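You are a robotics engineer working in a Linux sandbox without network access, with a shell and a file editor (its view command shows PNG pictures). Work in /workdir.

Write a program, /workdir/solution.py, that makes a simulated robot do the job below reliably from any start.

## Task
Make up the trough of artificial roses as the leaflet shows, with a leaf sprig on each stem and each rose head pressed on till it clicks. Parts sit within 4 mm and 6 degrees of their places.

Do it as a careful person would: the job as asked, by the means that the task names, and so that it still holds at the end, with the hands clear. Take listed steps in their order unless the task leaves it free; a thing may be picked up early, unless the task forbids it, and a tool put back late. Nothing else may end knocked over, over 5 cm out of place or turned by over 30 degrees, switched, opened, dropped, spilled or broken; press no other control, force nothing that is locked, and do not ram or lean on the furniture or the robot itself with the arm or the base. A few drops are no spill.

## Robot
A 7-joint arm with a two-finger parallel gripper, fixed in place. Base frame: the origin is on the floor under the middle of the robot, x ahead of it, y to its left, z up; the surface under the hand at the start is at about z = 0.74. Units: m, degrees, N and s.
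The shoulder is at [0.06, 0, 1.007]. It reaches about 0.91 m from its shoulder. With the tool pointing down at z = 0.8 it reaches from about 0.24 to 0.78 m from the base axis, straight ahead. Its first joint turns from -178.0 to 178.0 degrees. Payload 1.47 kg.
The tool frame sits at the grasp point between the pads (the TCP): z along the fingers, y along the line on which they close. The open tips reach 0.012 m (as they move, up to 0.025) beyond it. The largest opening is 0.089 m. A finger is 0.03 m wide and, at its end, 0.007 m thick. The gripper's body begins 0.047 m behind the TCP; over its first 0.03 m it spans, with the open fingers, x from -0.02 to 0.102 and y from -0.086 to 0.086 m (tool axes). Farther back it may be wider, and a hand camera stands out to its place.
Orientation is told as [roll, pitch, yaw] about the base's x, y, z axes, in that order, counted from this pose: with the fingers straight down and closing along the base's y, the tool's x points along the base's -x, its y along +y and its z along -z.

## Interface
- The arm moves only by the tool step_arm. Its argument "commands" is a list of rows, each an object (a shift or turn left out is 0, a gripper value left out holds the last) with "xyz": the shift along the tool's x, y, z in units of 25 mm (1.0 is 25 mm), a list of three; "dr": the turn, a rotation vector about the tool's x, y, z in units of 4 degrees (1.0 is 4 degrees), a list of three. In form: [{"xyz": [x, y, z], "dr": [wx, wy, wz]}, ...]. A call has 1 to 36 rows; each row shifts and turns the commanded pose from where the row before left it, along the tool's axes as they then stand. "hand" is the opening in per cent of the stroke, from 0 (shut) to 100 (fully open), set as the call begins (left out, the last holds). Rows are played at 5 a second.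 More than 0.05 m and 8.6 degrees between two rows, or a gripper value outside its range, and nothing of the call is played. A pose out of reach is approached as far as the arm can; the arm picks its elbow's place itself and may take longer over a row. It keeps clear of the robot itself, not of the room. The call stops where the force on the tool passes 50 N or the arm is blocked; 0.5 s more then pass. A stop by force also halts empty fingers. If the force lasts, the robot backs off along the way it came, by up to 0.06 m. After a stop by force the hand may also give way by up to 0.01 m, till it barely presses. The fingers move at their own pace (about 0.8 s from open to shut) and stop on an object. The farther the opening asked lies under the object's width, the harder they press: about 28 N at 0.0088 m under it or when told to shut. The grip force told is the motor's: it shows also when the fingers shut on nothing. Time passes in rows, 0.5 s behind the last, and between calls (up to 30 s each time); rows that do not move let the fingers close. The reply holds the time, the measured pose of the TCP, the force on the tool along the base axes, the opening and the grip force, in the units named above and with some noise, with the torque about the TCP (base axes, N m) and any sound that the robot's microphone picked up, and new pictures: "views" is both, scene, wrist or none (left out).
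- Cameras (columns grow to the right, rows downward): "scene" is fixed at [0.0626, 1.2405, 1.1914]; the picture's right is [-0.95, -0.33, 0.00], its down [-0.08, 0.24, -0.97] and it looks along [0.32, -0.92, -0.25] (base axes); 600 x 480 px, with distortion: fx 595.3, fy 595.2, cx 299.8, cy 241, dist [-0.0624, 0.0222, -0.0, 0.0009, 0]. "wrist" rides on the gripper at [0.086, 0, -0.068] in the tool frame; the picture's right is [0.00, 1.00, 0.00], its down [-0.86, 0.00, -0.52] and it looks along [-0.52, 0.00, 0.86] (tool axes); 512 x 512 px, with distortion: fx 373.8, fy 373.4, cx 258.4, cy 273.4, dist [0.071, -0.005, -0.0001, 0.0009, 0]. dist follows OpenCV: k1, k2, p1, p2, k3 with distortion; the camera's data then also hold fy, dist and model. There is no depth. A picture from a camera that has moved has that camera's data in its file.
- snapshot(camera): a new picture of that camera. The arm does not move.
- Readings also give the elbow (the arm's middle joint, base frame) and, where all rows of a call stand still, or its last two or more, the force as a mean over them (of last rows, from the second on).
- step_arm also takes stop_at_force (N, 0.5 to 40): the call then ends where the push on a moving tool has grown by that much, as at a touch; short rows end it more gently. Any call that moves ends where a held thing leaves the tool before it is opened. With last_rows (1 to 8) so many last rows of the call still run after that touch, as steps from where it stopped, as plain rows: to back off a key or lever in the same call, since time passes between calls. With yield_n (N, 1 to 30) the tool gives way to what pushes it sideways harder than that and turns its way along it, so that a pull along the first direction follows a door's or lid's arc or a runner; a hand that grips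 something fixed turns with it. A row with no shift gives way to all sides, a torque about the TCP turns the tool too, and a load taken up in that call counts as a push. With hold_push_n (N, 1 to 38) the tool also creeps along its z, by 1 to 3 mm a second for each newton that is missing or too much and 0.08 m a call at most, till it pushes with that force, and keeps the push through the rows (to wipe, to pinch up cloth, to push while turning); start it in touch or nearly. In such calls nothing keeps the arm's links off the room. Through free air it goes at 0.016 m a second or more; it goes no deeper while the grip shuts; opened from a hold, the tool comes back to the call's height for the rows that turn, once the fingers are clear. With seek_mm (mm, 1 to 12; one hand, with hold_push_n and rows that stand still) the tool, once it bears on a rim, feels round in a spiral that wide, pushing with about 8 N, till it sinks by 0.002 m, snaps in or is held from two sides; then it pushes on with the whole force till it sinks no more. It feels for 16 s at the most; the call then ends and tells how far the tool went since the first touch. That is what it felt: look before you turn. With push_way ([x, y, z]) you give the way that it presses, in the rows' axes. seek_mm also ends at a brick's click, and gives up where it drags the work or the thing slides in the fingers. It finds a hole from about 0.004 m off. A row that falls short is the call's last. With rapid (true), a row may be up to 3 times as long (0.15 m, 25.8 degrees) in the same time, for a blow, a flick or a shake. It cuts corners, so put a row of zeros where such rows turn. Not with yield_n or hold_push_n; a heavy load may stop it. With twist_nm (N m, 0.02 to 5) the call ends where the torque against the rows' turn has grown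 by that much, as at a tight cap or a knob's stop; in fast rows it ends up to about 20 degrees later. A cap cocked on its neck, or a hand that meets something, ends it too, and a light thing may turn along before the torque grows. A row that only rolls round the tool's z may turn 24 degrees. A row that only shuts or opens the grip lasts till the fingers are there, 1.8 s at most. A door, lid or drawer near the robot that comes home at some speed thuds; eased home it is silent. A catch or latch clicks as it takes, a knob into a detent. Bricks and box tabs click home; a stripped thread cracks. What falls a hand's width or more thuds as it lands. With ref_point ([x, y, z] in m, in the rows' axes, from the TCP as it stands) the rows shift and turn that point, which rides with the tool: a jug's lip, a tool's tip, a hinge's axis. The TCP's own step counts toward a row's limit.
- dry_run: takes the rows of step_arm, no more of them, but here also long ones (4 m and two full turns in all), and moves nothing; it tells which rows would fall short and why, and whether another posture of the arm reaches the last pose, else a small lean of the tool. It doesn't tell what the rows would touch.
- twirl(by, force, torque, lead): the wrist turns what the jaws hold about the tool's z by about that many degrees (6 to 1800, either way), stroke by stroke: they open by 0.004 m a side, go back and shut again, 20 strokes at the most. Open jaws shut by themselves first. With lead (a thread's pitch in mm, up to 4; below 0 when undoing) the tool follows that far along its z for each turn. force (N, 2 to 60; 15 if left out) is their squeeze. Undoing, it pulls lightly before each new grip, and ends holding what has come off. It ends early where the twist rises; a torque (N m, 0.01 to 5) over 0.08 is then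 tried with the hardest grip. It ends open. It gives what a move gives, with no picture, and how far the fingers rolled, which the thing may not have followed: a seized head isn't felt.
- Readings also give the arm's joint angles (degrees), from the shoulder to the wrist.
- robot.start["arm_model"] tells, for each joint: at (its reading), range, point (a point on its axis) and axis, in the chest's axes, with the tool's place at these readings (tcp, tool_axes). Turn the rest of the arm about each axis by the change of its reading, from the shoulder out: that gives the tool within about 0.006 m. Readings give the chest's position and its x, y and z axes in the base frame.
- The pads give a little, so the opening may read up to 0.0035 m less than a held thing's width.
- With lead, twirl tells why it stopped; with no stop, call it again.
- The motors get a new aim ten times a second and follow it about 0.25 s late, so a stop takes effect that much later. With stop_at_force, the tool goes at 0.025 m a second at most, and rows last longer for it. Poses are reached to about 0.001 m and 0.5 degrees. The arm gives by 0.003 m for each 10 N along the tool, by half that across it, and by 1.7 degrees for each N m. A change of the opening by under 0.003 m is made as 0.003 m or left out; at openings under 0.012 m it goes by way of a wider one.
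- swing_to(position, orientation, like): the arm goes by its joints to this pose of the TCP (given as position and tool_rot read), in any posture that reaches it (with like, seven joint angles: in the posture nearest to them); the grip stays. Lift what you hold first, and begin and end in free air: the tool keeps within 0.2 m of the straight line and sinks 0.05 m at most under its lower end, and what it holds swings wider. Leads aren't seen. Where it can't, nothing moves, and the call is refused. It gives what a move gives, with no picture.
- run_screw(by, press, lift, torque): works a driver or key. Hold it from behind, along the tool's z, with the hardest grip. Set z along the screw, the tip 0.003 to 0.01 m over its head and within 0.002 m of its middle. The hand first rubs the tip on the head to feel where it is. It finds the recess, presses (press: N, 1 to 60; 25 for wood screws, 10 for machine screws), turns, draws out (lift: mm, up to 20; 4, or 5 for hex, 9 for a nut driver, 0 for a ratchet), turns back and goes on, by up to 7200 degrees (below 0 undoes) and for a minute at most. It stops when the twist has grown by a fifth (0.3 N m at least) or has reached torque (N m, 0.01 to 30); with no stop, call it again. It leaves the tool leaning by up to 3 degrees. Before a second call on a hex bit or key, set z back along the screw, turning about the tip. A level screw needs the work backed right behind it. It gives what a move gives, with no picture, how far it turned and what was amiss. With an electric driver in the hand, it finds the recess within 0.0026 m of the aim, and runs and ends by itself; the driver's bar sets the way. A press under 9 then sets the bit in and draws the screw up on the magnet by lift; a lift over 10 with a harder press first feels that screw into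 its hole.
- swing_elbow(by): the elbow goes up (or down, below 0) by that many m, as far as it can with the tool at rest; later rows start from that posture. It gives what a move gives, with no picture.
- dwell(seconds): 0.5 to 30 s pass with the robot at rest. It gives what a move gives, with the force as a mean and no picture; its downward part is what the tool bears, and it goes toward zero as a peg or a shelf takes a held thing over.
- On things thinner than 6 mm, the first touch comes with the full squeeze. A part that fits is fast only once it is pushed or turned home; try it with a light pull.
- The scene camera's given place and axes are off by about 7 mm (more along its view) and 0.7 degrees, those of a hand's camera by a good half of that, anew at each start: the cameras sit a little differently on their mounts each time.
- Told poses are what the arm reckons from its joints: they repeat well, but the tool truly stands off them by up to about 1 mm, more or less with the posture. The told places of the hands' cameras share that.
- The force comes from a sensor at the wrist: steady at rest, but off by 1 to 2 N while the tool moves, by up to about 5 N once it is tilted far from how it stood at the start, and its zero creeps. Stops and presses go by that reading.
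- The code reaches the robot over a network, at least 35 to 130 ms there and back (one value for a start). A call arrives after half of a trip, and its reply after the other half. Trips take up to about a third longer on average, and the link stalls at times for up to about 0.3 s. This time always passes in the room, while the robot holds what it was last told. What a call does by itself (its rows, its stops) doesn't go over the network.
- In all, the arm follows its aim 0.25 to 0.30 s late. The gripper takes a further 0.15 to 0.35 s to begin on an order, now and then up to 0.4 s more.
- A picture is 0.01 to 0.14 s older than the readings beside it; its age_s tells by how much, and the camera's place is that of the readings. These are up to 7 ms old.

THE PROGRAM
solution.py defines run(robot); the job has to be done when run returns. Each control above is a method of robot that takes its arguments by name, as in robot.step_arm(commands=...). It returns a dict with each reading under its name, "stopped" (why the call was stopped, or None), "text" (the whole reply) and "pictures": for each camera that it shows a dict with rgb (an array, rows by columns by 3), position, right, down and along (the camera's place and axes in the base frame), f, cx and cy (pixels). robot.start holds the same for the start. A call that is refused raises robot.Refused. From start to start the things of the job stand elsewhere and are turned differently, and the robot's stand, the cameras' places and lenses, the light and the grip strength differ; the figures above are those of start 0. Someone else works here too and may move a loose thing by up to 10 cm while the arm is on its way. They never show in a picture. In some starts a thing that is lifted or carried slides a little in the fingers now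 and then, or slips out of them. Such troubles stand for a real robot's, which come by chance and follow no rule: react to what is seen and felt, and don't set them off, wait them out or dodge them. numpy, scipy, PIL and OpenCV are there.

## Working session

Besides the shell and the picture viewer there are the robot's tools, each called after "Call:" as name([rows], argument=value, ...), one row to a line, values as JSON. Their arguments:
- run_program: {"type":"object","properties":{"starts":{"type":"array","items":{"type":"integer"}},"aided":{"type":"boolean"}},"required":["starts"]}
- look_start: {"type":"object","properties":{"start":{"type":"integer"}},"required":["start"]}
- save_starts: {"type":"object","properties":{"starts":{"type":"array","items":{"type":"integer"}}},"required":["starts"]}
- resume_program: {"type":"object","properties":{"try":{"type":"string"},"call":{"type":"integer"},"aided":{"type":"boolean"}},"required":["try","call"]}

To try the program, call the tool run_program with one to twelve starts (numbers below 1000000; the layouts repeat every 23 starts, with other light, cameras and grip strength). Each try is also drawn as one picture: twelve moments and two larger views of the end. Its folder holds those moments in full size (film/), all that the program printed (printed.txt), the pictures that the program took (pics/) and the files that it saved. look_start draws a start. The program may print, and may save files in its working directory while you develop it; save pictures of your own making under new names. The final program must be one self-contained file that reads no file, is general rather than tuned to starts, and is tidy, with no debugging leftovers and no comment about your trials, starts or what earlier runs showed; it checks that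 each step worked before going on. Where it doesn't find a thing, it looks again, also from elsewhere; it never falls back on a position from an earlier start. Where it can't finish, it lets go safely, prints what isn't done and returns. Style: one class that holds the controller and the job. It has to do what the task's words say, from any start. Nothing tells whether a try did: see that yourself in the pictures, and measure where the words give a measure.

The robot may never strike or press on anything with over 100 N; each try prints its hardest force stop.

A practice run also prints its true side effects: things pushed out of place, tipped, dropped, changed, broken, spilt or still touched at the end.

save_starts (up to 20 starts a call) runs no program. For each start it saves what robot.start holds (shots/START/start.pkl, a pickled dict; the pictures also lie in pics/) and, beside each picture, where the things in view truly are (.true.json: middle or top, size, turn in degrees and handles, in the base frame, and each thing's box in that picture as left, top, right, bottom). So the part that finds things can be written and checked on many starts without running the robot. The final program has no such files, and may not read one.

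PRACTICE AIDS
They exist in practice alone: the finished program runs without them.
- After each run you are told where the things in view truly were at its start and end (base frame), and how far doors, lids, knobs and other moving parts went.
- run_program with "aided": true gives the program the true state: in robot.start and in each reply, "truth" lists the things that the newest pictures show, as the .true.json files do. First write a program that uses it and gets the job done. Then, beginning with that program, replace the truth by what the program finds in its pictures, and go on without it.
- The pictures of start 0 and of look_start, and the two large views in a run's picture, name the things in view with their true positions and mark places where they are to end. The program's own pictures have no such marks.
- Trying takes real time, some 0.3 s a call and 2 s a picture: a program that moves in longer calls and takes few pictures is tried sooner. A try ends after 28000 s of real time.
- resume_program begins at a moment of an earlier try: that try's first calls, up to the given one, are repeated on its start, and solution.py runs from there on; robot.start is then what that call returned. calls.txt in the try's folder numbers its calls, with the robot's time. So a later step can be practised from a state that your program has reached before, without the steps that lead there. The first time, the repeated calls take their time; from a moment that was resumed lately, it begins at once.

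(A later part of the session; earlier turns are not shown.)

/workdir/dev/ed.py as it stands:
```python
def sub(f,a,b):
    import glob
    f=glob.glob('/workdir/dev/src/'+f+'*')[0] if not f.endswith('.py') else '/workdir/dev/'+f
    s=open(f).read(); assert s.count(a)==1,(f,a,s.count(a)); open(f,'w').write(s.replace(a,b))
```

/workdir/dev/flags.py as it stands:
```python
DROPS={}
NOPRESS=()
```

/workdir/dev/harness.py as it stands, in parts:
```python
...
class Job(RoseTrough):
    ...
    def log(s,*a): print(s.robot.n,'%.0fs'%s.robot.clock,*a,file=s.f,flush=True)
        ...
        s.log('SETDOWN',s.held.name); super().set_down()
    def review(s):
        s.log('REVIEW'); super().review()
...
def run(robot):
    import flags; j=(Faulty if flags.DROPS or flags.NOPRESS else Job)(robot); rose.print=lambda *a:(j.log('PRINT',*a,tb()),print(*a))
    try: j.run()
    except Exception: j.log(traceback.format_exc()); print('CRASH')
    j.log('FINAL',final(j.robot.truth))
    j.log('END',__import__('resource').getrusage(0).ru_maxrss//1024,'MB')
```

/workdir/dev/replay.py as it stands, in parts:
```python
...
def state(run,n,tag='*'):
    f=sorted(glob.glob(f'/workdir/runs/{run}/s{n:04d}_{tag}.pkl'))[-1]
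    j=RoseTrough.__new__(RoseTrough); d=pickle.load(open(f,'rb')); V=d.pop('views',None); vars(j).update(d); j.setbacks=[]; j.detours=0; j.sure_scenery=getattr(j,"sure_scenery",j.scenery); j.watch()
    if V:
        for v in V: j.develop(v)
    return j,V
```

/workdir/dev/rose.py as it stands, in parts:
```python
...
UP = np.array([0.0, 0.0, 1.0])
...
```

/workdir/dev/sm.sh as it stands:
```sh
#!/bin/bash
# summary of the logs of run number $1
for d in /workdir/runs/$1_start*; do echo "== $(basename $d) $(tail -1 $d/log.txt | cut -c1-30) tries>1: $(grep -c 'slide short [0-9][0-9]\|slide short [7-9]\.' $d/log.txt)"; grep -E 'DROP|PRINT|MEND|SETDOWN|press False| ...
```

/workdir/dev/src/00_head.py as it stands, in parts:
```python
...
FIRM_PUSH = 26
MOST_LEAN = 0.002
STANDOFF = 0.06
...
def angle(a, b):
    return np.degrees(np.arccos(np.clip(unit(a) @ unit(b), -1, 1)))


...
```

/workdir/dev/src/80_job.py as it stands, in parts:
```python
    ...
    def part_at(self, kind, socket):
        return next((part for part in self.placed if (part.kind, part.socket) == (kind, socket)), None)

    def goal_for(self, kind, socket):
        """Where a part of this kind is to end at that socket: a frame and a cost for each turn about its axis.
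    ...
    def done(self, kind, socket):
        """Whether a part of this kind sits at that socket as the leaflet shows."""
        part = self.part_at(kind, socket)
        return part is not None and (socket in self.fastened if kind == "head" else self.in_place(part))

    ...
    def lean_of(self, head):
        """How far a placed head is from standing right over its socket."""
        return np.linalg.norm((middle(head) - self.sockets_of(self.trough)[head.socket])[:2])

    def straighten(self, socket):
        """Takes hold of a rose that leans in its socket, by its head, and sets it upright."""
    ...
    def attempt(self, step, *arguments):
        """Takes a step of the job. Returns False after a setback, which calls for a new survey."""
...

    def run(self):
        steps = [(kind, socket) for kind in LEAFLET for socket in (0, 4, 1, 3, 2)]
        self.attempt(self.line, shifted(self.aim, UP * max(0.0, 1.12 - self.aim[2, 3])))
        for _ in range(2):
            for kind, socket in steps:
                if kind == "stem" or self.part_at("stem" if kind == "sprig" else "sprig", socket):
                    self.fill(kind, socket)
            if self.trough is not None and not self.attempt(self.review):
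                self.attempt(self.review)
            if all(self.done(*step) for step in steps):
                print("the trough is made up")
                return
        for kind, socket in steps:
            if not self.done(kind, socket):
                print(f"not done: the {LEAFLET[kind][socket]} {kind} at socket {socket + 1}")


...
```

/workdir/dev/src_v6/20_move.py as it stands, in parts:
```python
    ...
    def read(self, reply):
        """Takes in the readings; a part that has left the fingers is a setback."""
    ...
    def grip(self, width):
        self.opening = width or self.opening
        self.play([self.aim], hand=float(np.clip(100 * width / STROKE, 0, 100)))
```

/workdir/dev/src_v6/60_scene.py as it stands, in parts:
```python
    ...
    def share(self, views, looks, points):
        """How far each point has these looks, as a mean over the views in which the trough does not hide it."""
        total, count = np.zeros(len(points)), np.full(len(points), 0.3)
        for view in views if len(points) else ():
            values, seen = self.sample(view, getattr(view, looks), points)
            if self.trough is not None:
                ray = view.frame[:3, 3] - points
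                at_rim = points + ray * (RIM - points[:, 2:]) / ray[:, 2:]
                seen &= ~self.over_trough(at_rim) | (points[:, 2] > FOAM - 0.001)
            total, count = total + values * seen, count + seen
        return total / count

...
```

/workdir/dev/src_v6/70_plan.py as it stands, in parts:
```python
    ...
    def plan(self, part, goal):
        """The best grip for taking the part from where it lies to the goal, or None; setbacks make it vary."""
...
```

```bash
cd /workdir/dev; python3 - <<'E'
from ed import sub
sub('80','''            if self.trough is not None and not self.attempt(self.review):
                self.attempt(self.review)
''','''            if self.trough is not None:
                self.finish()
''')
sub('80','''    def run(self):
''','''    def finish(self):
        """Looks the work over and straightens the roses that lean; ends with the hand clear."""
        reviewed = self.attempt(self.review)
        leaning = [k for k in self.fastened if self.done("head", k) and self.lean_of(self.part_at("head", k)) > MOST_LEAN]
        for socket in leaning:
            self.attempt(self.straighten, socket)
        if leaning or not reviewed:
            self.attempt(self.review)

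    def run(self):
''')
sub('80','''        leaning = [k for k in self.fastened if self.done("head", k) and self.lean_of(self.part_at("head", k)) > MOST_LEAN]
''','''        heads = [part for part in self.placed if part.kind == "head" and part.socket in self.fastened]
        leaning = [head.socket for head in heads if self.lean_of(head) > MOST_LEAN]
''')
sub('00','MOST_LEAN = 0.002','MOST_LEAN = 0.0022')
s=open('harness.py').read()
s=s.replace("    def review(s):","    def straighten(s,k):\n        s.log('STRAIGHTEN',k,'%.1f'%(1000*s.lean_of(s.part_at('head',k)))); super().straighten(k)\n    def review(s):")
s=s.replace("    import flags; j=","    import flags,os\n    if int(os.getcwd().split('start')[1]) in flags.LEAN: rose.MOST_LEAN=-1\n    j=")
open('harness.py','w').write(s)
open('flags.py','w').write("DROPS={}\nNOPRESS=()\nLEAN=(79,83)\n")
E
sed -i 's/MEND|SETDOWN/MEND|STRAIGHTEN|SETDOWN/' sm.sh; ./build.sh; awk 'length>120 {print FILENAME": "FNR": "$0}' src/*.py; python3 -c "import harness; print('ok')"
cat > t_st.py <<'E'
from replay import *
j,_=state('027_start74',665,'choose'); j.examined=None
for k in (0,4,1,3):
    head,goal=j.part_at('head',k),j.goal_for('head',k); goal.rise=0.; t=time.time(); p=j.plan(head,goal); print(k,j.lean_of(head),p and (p.cost,angle(p.grip[:3,2],-UP)),time.time()-t)
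E
python3 t_st.py
```

```text
ok
0 0.0008337382282352642 (np.float64(0.001898307551236605), np.float64(0.0)) 0.06621527671813965
4 0.0003431821635324409 (np.float64(0.03802653752364982), np.float64(0.0)) 0.06080794334411621
1 0.0005940795419178925 (np.float64(3.742075867609579e-05), np.float64(0.0)) 0.07039141654968262
3 0.0025607859762257065 (np.float64(6.990942096295267e-05), np.float64(0.0)) 0.06511926651000977
```

```bash
cd /workdir; cat solution.py; cat dev/flags.py; cat dev/sm.sh; ls dev/src; wc -l dev/rose.py
```

```text
import sys
sys.path.insert(0,'/workdir/dev')
from harness import run
DROPS={}
NOPRESS=()
LEAN=(79,83)
#!/bin/bash
# summary of the logs of run number $1
for d in /workdir/runs/$1_start*; do echo "== $(basename $d) $(tail -1 $d/log.txt | cut -c1-30) tries>1: $(grep -c 'slide short [0-9][0-9]\|slide short [7-9]\.' $d/log.txt)"; grep -E 'DROP|PRINT|MEND|STRAIGHTEN|SETDOWN|press False|FINAL|Traceback|Error' $d/log.txt | grep -v 'made up' | cut -c1-${2:-150} | head -${3:-8}; done
00_head.py
10_arm.py
20_move.py
30_cam.py
40_trough.py
50_fit.py
60_scene.py
65_find.py
68_map.py
70_plan.py
75_look.py
80_job.py
1796 dev/rose.py
```

```bash
cd /workdir/dev; cat harness.py
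```

```text
"""dev only: logs what the job does against the truth (if aided) to log.txt"""
import time,pickle,traceback,numpy as np,cv2,rose
from rose import *
class Spy:
    def __init__(s,r): s._r=r; s.start=r.start; s.Refused=r.Refused; s.truth=[]; s.clock=0; s.n=0; s.last=None
    def __getattr__(s,k):
        f=getattr(s._r,k)
        def g(**kw):
            try: rep=f(**kw)
            except s.Refused as e: s.job.log('REFUSED',k,e,'q',s.job.q.round(0),str(kw)[:200]); raise
            s.n+=1; s.clock=rep.get('clock',s.clock)
            if rep.get('truth'): s.truth=rep['truth']
            if k!='snapshot': s.last=rep
            heard=[l for l in rep['text'].split('\n') if l.startswith('heard')]
            if rep.get('stopped') or heard: s.job.log('   ',k,(rep.get('stopped') or '')[:70],*heard,rep.get('wrist_force'))
            return rep
        return g
def mm(x): return '['+' '.join('%.1f'%(1000*v) for v in x)+']'
class Job(RoseTrough):
    def __init__(s,r):
        s.f=open('log.txt','w'); spy=Spy(r); spy.job=s; s.nshot=0; super().__init__(spy)
    def log(s,*a): print(s.robot.n,'%.0fs'%s.robot.clock,*a,file=s.f,flush=True)
    def err(s,p,frame=None,rot=None):
        F=p.frame if frame is None else frame; c=apply(F,UP*p.length/2); C=[t for t in s.robot.truth if p.kind in t['name']]
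        if not C: return ''
        t=min(C,key=lambda t:np.linalg.norm(c-t['centre'])); e=c-t['centre']; e=e if rot is None else e@rot
        return 'err%s tilt%.1f/%s'%(mm(e),angle(F[:3,2],UP),t['tilt'])+(' yaw%.1f'%wrap(bearing(F[:3,0])-t['yaw'],180) if p.kind=='sprig' else '')
    def shot(s,tag,part,views):
        from data import overlay
        ims=[overlay(s,v,part,size=256) for v in views]; cv2.imwrite('o%04d_%s_%s.jpg'%(s.robot.n,tag,part.kind),np.hstack(ims)[:,:,::-1])
    def dump(s,tag,views=None):
        d={k:v for k,v in vars(s).items() if k not in('robot','f','obstacles')}
        if views: d['views']=[Bag(rgb=v.rgb,told=v.told,frame=v.frame,lens=v.lens,dist=v.dist,free=v.free) for v in views]
        d['truth']=s.robot.truth; pickle.dump(d,open('s%04d_%s.pkl'%(s.robot.n,tag),'wb'))
    def map_out(s,views,known=()):
        s.dump('map',views); super().map_out(views,known); s.log('MAP',len(views),'loose',len(s.loose),[ (p.name,middle(p).round(2).tolist(),round(p.borne,2),round(angle(p.frame[:3,2],UP))) for p in s.loose if p.borne<.75 or p.frame[2,2]<.8],'cam',mm(s.camera_error[:3,3]),'trough',mm(s.trough[:3,3]))
    def choose(s,kind,socket):
        t=time.time(); s.dump('choose'); p=super().choose(kind,socket); s.log('PLAN',p.part.name,'socket',p.goal.socket,middle(p.part).round(3),'cost %.1f theta %.0f'%(p.cost,angle(p.grip[:3,2],-UP)),'%.0fs'%(time.time()-t),'bold'*(s.scenery is s.sure_scenery)); return p
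    def examine(s,part,views):
        try: return super().examine(part,views)
        finally: s.log(' examine',len(views),part.name,'b%.2f'%part.borne,s.err(part)); s.shot('exam',part,views)
    def fit(s,part,views,spread,*a,**k):
        f=part.frame; b=super().fit(part,views,spread,*a,**k)
        if tuple(spread)[:3]==(.002,.002,.001): s.log(' atgrasp b%.2f'%b,mm(part.frame[:3,3]-f[:3,3]),s.err(part)); s.shot('grasp',part,views)
        return b
    def feel_held(s,views):
        f=s.held.frame; super().feel_held(views); h=s.held
        s.log(' held b%.2f w%.1f g%.0f'%(h.borne,s.width*1000,s.robot.last['gripper_force']),'shift',mm(h.frame[:3,3]-f[:3,3]),'%.1fdeg'%gap(f,h.frame)[1],s.err(h,s.tool@h.frame,s.tool[:3,:3])); s.shot('held',h,[v.in_hand for v in views])
    def colour_of(s,head,views):
        r=super().colour_of(head,views)
        if len(views)<=4 and head.variant!='white' and r:
            spots=apply(head.frame,lathe((0.005,0.036),(0.01,0.034),(0.013,0.03),(0.017,0.036))); t=np.full(3,1e-6)
            for v in views:
                c,seen=s.sample(v,v.rgb,spots); c=c*s.balance; t+=(seen*s.sample(v,v.petal,spots)[0])@c
            s.log(' TINT',r,'%.2f'%np.log(t[2]/t[1]))
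        return r
    def refit_stem(s,stem,views):
        b=super().refit_stem(stem,views); s.log(' stem',len(views),'b%.2f'%b,s.err(stem)); s.shot('stem',stem,views); return b
    def slide_down(s,seat,depth):
        r=super().slide_down(seat,depth); s.log(' slide short %.1f'%(r*1000),'F',s.force); return r
    def press(s,k):
        s.tr=[]; s.f0=s.force; r=super().press(k); s.log(' press',s.clicked,'%.0f'%r,'F',s.force,' '.join(s.tr)); s.tr=None; return r
    def play(s,*a,**k):
        r=super().play(*a,**k)
        if getattr(s,'tr',None) is not None: s.tr.append('%.1f/%.0f/%.1f'%(s.tool[2,3]*1000%100,s.force[2],np.hypot(*(s.force-s.f0)[:2])))
        return r
    def confirm(s,part,views):
        r=super().confirm(part,views); s.shot('check',part,views)
        s.log('CHECK',r,part.name,part.socket,'b%.2f'%part.borne,'off',mm(apply(inverse(s.trough),middle(part))-[PITCH*(part.socket-2),0,s.goal_for(part.kind,part.socket).frames[0][2,3]+middle(part)[2]-part.frame[2,3]-s.trough[2,3]]),s.err(part),'yawoff %.1f'%wrap(bearing(part.frame[:3,0])-bearing(s.trough[:3,1]),180) if part.kind=='sprig' else ''); return r
    def mend(s,part):
        s.log('MEND',part.name,part.socket); super().mend(part)
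    def set_down(s):
        s.log('SETDOWN',s.held.name); super().set_down()
    def straighten(s,k):
        s.log('STRAIGHTEN',k,'%.1f'%(1000*s.lean_of(s.part_at('head',k)))); super().straighten(k)
    def review(s):
        s.log('REVIEW'); super().review()
class Faulty(Job):
    """dev only: lets parts fall on purpose, to practise the recovery"""
    def __init__(s,r):
        super().__init__(r); import os,flags; s.rng=np.random.default_rng(int(os.getcwd().split('start')[1])); s.count=Counter(); s.dropping=False
        s.when={k:set(s.rng.choice(5,n,replace=False)) for k,n in flags.DROPS.items()}; s.nopress=flags.NOPRESS
    def carry_to(s,goal):
        k=s.held.kind; key=(k,goal.socket); s.dropping=goal.socket in s.when.get(k,()) and not s.count[key]; s.count[key]+=1
        s.left=s.rng.uniform(.1,.9)*np.linalg.norm((goal.frames[0][:3,3]-s.tool[:3,3])[:2])
        try: return super().carry_to(goal)
        finally: s.dropping=False
    def go(s,frames,**o):
        if s.dropping:
            run=np.cumsum([np.linalg.norm((b-a)[:2,3]) for a,b in zip([s.aim]+frames,frames)])
            if run[-1]>s.left:
                super().go(frames[:int(np.searchsorted(run,s.left))+1]); name=s.held.name; s.log('DROP',name,(s.tool@s.held.frame)[:3,3].round(3)); s.held=None
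                s.play([s.aim],hand=100*(s.width+.014)/STROKE); s.play([s.aim],hand=0); raise RuntimeError(f'the {name} was let fall')
            s.left-=run[-1]
        super().go(frames,**o)
    def press(s,k):
        if s.held and k in s.nopress: s.log('NOPRESS'); return 0
        return super().press(k)
def final(T):
    tr=[t for t in T if 'trough' in t['name']]
    if not tr: return ''
    c,yaw=np.array(tr[0]['centre']),tr[0]['yaw']; S=[c+PITCH*k*level(yaw) for k in range(-2,3)]; W={}
    for t in T:
        for kind,z in (('stem',.841),('sprig',.861),('head',.919)):
            if t['name'].endswith(kind):
                k=np.argmin([np.linalg.norm((s-t['centre'])[:2]) for s in S]); dz=t['centre'][2]-z-(2-abs(k-2))*(.0125 if kind=='stem' else .025)
                e=[1000*np.linalg.norm((S[k]-t['centre'])[:2]),abs(1000*dz),t['tilt'],abs(wrap(t['yaw']-yaw-90,180))*(kind=='sprig')]; W[kind]=np.maximum(W.get(kind,0),e)
    return ' '.join(f'{k}{np.round(v,1).tolist()}' for k,v in W.items())
def tb():
    t=traceback.format_exc()
    return '' if t.startswith('NoneType') else ' @'+'<'.join(f.name for f in traceback.extract_tb(__import__('sys').exc_info()[2])[::-1][:6])
def run(robot):
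    import flags,os
    if int(os.getcwd().split('start')[1]) in flags.LEAN: rose.MOST_LEAN=-1
    j=(Faulty if flags.DROPS or flags.NOPRESS else Job)(robot); rose.print=lambda *a:(j.log('PRINT',*a,tb()),print(*a))
    try: j.run()
    except Exception: j.log(traceback.format_exc()); print('CRASH')
    j.log('FINAL',final(j.robot.truth))
    j.log('END',__import__('resource').getrusage(0).ru_maxrss//1024,'MB')
```

Call:
run_program(starts=[79,83,74,75], aided=true)

```text
start 79: the program ran to its end; ended at 1363 s after 1111 calls; force stops 0; side effects: none; picture: runs/028_start79/film.png
truly, at the start (base frame, m): white flower trough middle [0.428, 0.491, 0.777], turned -48.0 degrees; short stem middle [0.191, 0.593, 0.814], turned -45.0 degrees; leaf sprig middle [0.457, 0.193, 0.75], turned 147.0 degrees; medium stem middle [0.234, 0.636, 0.826], turned -45.0 degrees; leaf sprig middle [0.544, 0.187, 0.75], turned 140.0 degrees; long stem middle [0.32, 0.72, 0.839], turned -45.0 degrees; leaf sprig middle [0.385, 0.371, 0.75], turned 100.0 degrees; medium stem middle [0.277, 0.678, 0.826], turned -45.0 degrees; leaf sprig middle [0.272, 0.397, 0.75], turned -155.0 degrees; short stem middle [0.147, 0.55, 0.813], turned -45.0 degrees; leaf sprig middle [0.636, 0.445, 0.75], turned -153.0 degrees; white rose head middle [0.309, 0.808, 0.762], turned 3.0 degrees; pink rose head middle [0.027, 0.577, 0.762], turned -97.0 degrees; purple rose head middle [0.14, 0.654, 0.776], turned 35.0 degrees; pink rose head middle [0.443, 0.654, 0.762], turned 42.0 degrees; white rose head middle [0.18, 0.495, 0.762], turned 73.0 degrees
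truly, at the end (base frame, m): white flower trough middle [0.428, 0.491, 0.777], turned -48.0 degrees; short stem middle [0.333, 0.594, 0.841], turned -154.0 degrees; leaf sprig middle [0.475, 0.438, 0.886], turned -179.0 degrees; medium stem middle [0.38, 0.542, 0.854], turned -124.0 degrees; leaf sprig middle [0.522, 0.386, 0.861], turned -136.0 degrees; long stem middle [0.428, 0.49, 0.866], turned -81.0 degrees; leaf sprig middle [0.379, 0.541, 0.886], turned 10.0 degrees; medium stem middle [0.475, 0.438, 0.854], turned -146.0 degrees; leaf sprig middle [0.333, 0.594, 0.861], turned 133.0 degrees; short stem middle [0.522, 0.386, 0.841], turned -92.0 degrees; leaf sprig middle [0.428, 0.49, 0.911], turned -146.0 degrees; white rose head middle [0.522, 0.386, 0.919], turned -30.0 degrees; pink rose head middle [0.474, 0.438, 0.944], turned 147.0 degrees; purple rose head middle [0.428, 0.49, 0.969], turned -16.0 degrees; pink rose head middle [0.379, 0.54, 0.944], turned -33.0 degrees; white rose head middle [0.333, 0.594, 0.919], turned -35.0 degrees
not done: the leaf sprig at socket 3

start 83: the program ran to its end; ended at 1113 s after 945 calls; force stops 0; side effects: none; picture: runs/028_start83/film.png
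truly, at the start (base frame, m): white flower trough middle [0.234, 0.489, 0.777], turned 39.0 degrees; short stem middle [0.116, 0.511, 0.814], turned -46.0 degrees; leaf sprig middle [0.41, 0.393, 0.75], turned 47.0 degrees; medium stem middle [0.159, 0.553, 0.826], turned -46.0 degrees; leaf sprig middle [0.357, 0.268, 0.75], turned -34.0 degrees; long stem middle [0.246, 0.636, 0.839], turned -46.0 degrees; leaf sprig middle [0.643, 0.365, 0.75], turned -123.0 degrees; medium stem middle [0.202, 0.595, 0.826], turned -46.0 degrees; leaf sprig middle [0.313, 0.152, 0.75], turned 140.0 degrees; short stem middle [0.071, 0.469, 0.813], turned -46.0 degrees; leaf sprig middle [0.5, 0.381, 0.75], turned -45.0 degrees; white rose head middle [0.241, 0.76, 0.762], turned -65.0 degrees; pink rose head middle [0.212, 0.287, 0.762], turned -48.0 degrees; purple rose head middle [0.052, 0.571, 0.776], turned 29.0 degrees; pink rose head middle [0.156, 0.662, 0.776], turned 41.0 degrees; white rose head middle [0.099, 0.608, 0.776], turned 109.0 degrees
truly, at the end (base frame, m): white flower trough middle [0.234, 0.489, 0.777], turned 39.0 degrees; short stem middle [0.343, 0.578, 0.841], turned -10.0 degrees; leaf sprig middle [0.343, 0.577, 0.861], turned -160.0 degrees; medium stem middle [0.289, 0.533, 0.854], turned 10.0 degrees; leaf sprig middle [0.18, 0.444, 0.886], turned 8.0 degrees; long stem middle [0.235, 0.489, 0.866], turned 11.0 degrees; leaf sprig middle [0.126, 0.4, 0.861], turned -4.0 degrees; medium stem middle [0.18, 0.444, 0.854], turned 6.0 degrees; leaf sprig middle [0.235, 0.489, 0.911], turned 13.0 degrees; short stem middle [0.126, 0.4, 0.841], turned -6.0 degrees; leaf sprig middle [0.289, 0.533, 0.886], turned 11.0 degrees; white rose head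 middle [0.343, 0.578, 0.919], turned 0.0 degrees; pink rose head middle [0.18, 0.444, 0.944], turned 20.0 degrees; purple rose head middle [0.236, 0.49, 0.969], turned 70.0 degrees; pink rose head middle [0.289, 0.533, 0.944], turned 97.0 degrees; white rose head middle [0.126, 0.4, 0.919], turned 149.0 degrees
setback: the leaf sprig has moved away from the fingers
the trough is made up

start 74: the program ran to its end; ended at 1128 s after 906 calls; force stops 0; side effects: none; picture: runs/028_start74/film.png
truly, at the start (base frame, m): white flower trough middle [0.33, 0.408, 0.777], turned -45.0 degrees; short stem middle [0.145, 0.527, 0.814], turned -43.0 degrees; leaf sprig middle [0.269, 0.313, 0.75], turned 116.0 degrees; medium stem middle [0.186, 0.571, 0.826], turned -43.0 degrees; leaf sprig middle [0.36, 0.206, 0.75], turned 12.0 degrees; long stem middle [0.269, 0.658, 0.839], turned -43.0 degrees; leaf sprig middle [0.506, 0.327, 0.753], turned -42.0 degrees; medium stem middle [0.227, 0.615, 0.826], turned -43.0 degrees; leaf sprig middle [0.444, 0.501, 0.75], turned -50.0 degrees; short stem middle [0.102, 0.482, 0.813], turned -43.0 degrees; leaf sprig middle [0.378, 0.093, 0.75], turned 113.0 degrees; white rose head middle [0.347, 0.609, 0.762], turned -134.0 degrees; pink rose head middle [0.133, 0.417, 0.762], turned -152.0 degrees; purple rose head middle [0.054, 0.566, 0.776], turned -115.0 degrees; pink rose head middle [0.181, 0.734, 0.762], turned -127.0 degrees; white rose head middle [0.12, 0.632, 0.776], turned 112.0 degrees
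truly, at the end (base frame, m): white flower trough middle [0.33, 0.408, 0.777], turned -45.0 degrees; short stem middle [0.232, 0.507, 0.841], turned -57.0 degrees; leaf sprig middle [0.381, 0.358, 0.886], turned -135.0 degrees; medium stem middle [0.281, 0.458, 0.854], turned -58.0 degrees; leaf sprig middle [0.232, 0.507, 0.861], turned 46.0 degrees; long stem middle [0.33, 0.408, 0.866], turned -58.0 degrees; leaf sprig middle [0.33, 0.408, 0.911], turned 45.0 degrees; medium stem middle [0.38, 0.359, 0.854], turned -73.0 degrees; leaf sprig middle [0.428, 0.309, 0.861], turned -135.0 degrees; short stem middle [0.429, 0.309, 0.841], turned -88.0 degrees; leaf sprig middle [0.281, 0.457, 0.886], turned -135.0 degrees; white rose head middle [0.429, 0.309, 0.919], turned -164.0 degrees; pink rose head middle [0.38, 0.358, 0.944], turned -39.0 degrees; purple rose head middle [0.329, 0.408, 0.969], turned -146.0 degrees; pink rose head middle [0.281, 0.458, 0.944], turned -143.0 degrees; white rose head middle [0.232, 0.507, 0.919], turned 98.0 degrees
setback: the pink head has moved away from the fingers
the trough is made up

start 75: the program ran to its end; ended at 1098 s after 903 calls; force stops 0; side effects: none; picture: runs/028_start75/film.png
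truly, at the start (base frame, m): white flower trough middle [0.271, 0.379, 0.777], turned 96.0 degrees; short stem middle [0.162, 0.57, 0.814], turned -45.0 degrees; leaf sprig middle [0.363, 0.087, 0.751], turned -80.0 degrees; medium stem middle [0.205, 0.613, 0.826], turned -45.0 degrees; leaf sprig middle [0.521, 0.153, 0.75], turned 32.0 degrees; long stem middle [0.291, 0.697, 0.839], turned -45.0 degrees; leaf sprig middle [0.505, 0.433, 0.75], turned 155.0 degrees; medium stem middle [0.248, 0.655, 0.826], turned -45.0 degrees; leaf sprig middle [0.524, 0.276, 0.764], turned 165.0 degrees; short stem middle [0.117, 0.528, 0.813], turned -45.0 degrees; leaf sprig middle [0.569, 0.347, 0.75], turned 143.0 degrees; white rose head middle [0.2, 0.718, 0.776], turned -43.0 degrees; pink rose head middle [0.013, 0.572, 0.762], turned -62.0 degrees; purple rose head middle [0.119, 0.63, 0.776], turned 37.0 degrees; pink rose head middle [0.27, 0.801, 0.756], turned -50.0 degrees; white rose head middle [0.16, 0.674, 0.776], turned 117.0 degrees
truly, at the end (base frame, m): white flower trough middle [0.271, 0.379, 0.777], turned 96.0 degrees; short stem middle [0.257, 0.518, 0.841], turned -55.0 degrees; leaf sprig middle [0.279, 0.31, 0.886], turned 7.0 degrees; medium stem middle [0.264, 0.448, 0.854], turned -55.0 degrees; leaf sprig middle [0.256, 0.517, 0.861], turned 8.0 degrees; long stem middle [0.271, 0.378, 0.866], turned -54.0 degrees; leaf sprig middle [0.287, 0.239, 0.861], turned -173.0 degrees; medium stem middle [0.279, 0.309, 0.854], turned -68.0 degrees; leaf sprig middle [0.271, 0.379, 0.911], turned -175.0 degrees; short stem middle [0.286, 0.239, 0.841], turned -84.0 degrees; leaf sprig middle [0.264, 0.448, 0.886], turned -174.0 degrees;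 white rose head middle [0.286, 0.239, 0.919], turned -23.0 degrees; pink rose head middle [0.264, 0.448, 0.944], turned -86.0 degrees; purple rose head middle [0.271, 0.378, 0.969], turned 14.0 degrees; pink rose head middle [0.279, 0.309, 0.944], turned -75.0 degrees; white rose head middle [0.257, 0.518, 0.919], turned 109.0 degrees
setback: the leaf sprig has moved away from the fingers
the trough is made up
```

```bash
cd /workdir/dev; ./sm.sh 028 170 30; grep -n -A40 'def lean_of' src/80_job.py
```

```text
== 028_start74 906 1128s END 335 MB tries>1: 1
585 712s PRINT setback: the pink head has moved away from the fingers 
733 922s SETDOWN pink head
906 1128s FINAL stem[1.0, 0.5, 0.0, 0.0] sprig[1.6, 0.0, 0.0, 1.0] head[1.0, 0.0, 0.0, 0.0]
== 028_start75 903 1098s END 343 MB tries>1: 1
272 334s PRINT setback: the leaf sprig has moved away from the fingers 
723 893s SETDOWN pink head
903 1098s FINAL stem[1.0, 0.5, 0.0, 0.0] sprig[1.6, 0.0, 0.0, 2.0] head[1.0, 0.0, 0.0, 0.0]
== 028_start79 1111 1362s END 330 MB tries>1: 6
778 970s STRAIGHTEN 0 0.4
800 998s STRAIGHTEN 4 0.4
824 1026s STRAIGHTEN 1 0.1
848 1053s STRAIGHTEN 3 2.6
871 1078s STRAIGHTEN 2 1.1
906 1114s MEND leaf sprig 1
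927 1145s MEND leaf sprig 3
949 1174s MEND leaf sprig 2
985 1216s STRAIGHTEN 0 0.7
1005 1244s STRAIGHTEN 4 0.7
1029 1272s STRAIGHTEN 1 0.7
1053 1300s STRAIGHTEN 3 0.8
1076 1326s STRAIGHTEN 2 3.5
1111 1362s PRINT not done: the leaf sprig at socket 3 
1111 1362s FINAL stem[1.7, 0.5, 1.0, 0.0] sprig[3.0, 0.0, 1.0, 89.0] head[3.7, 0.0, 1.0, 0.0]
== 028_start83 945 1113s END 329 MB tries>1: 1
313 383s PRINT setback: the leaf sprig has moved away from the fingers 
816 955s STRAIGHTEN 0 1.4
840 985s STRAIGHTEN 4 1.0
862 1014s STRAIGHTEN 1 0.5
886 1044s STRAIGHTEN 3 0.6
909 1072s STRAIGHTEN 2 0.1
945 1113s FINAL stem[1.2, 0.5, 1.0, 0.0] sprig[1.2, 0.0, 1.0, 71.0] head[2.2, 0.0, 1.0, 0.0]
424:    def lean_of(self, head):
425-        """How far a placed head is from standing right over its socket."""
426-        return np.linalg.norm((middle(head) - self.sockets_of(self.trough)[head.socket])[:2])
427-
428-    def straighten(self, socket):
429-        """Takes hold of a rose that leans in its socket, by its head, and sets it upright."""
430-        head, goal = self.part_at("head", socket), self.goal_for("head", socket)
431-        goal.rise = 0.0
432-        plan = self.plan(head, goal)
433-        if plan and plan.cost < 8 and self.reach_for(plan) and self.lean_of(head) > MOST_LEAN:
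434-            self.take(plan)
435-            self.leave(goal.frames[0], socket)
436-
437-    def review(self):
438-        """Looks the trough over from above, which leaves the hand clear of it."""
439-        views = self.look_at_trough()
440-        for part in self.placed:
441-            if part.kind != "stem":
442-                self.confirm(part, views)
443-
444-    # ---------------------------------------------------------------- the job
445-
446-    def back_off(self):
447-        """After a setback: takes the hand out of whatever it was in."""
448-        way_out, self.way_out = self.way_out, None
449-        if way_out is not None:
450-            if not self.held:
451-                self.grip(max(self.width + 0.006, self.opening))
452-            self.play(between(self.aim, way_out, int(gap(self.aim, way_out)[0] / 0.008) + 2))
453-
454-    def attempt(self, step, *arguments):
455-        """Takes a step of the job. Returns False after a setback, which calls for a new survey."""
456-        try:
457-            self.back_off()
458-            step(*arguments)
459-            return True
460-        except self.robot.Refused as refusal:
461-            trouble, self.aim = f"a move was refused: {refusal}", self.tool
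462-        except (RuntimeError, ValueError, LookupError, cv2.error) as setback:
463-            trouble = str(setback)
464-        print(f"setback: {trouble}")
```

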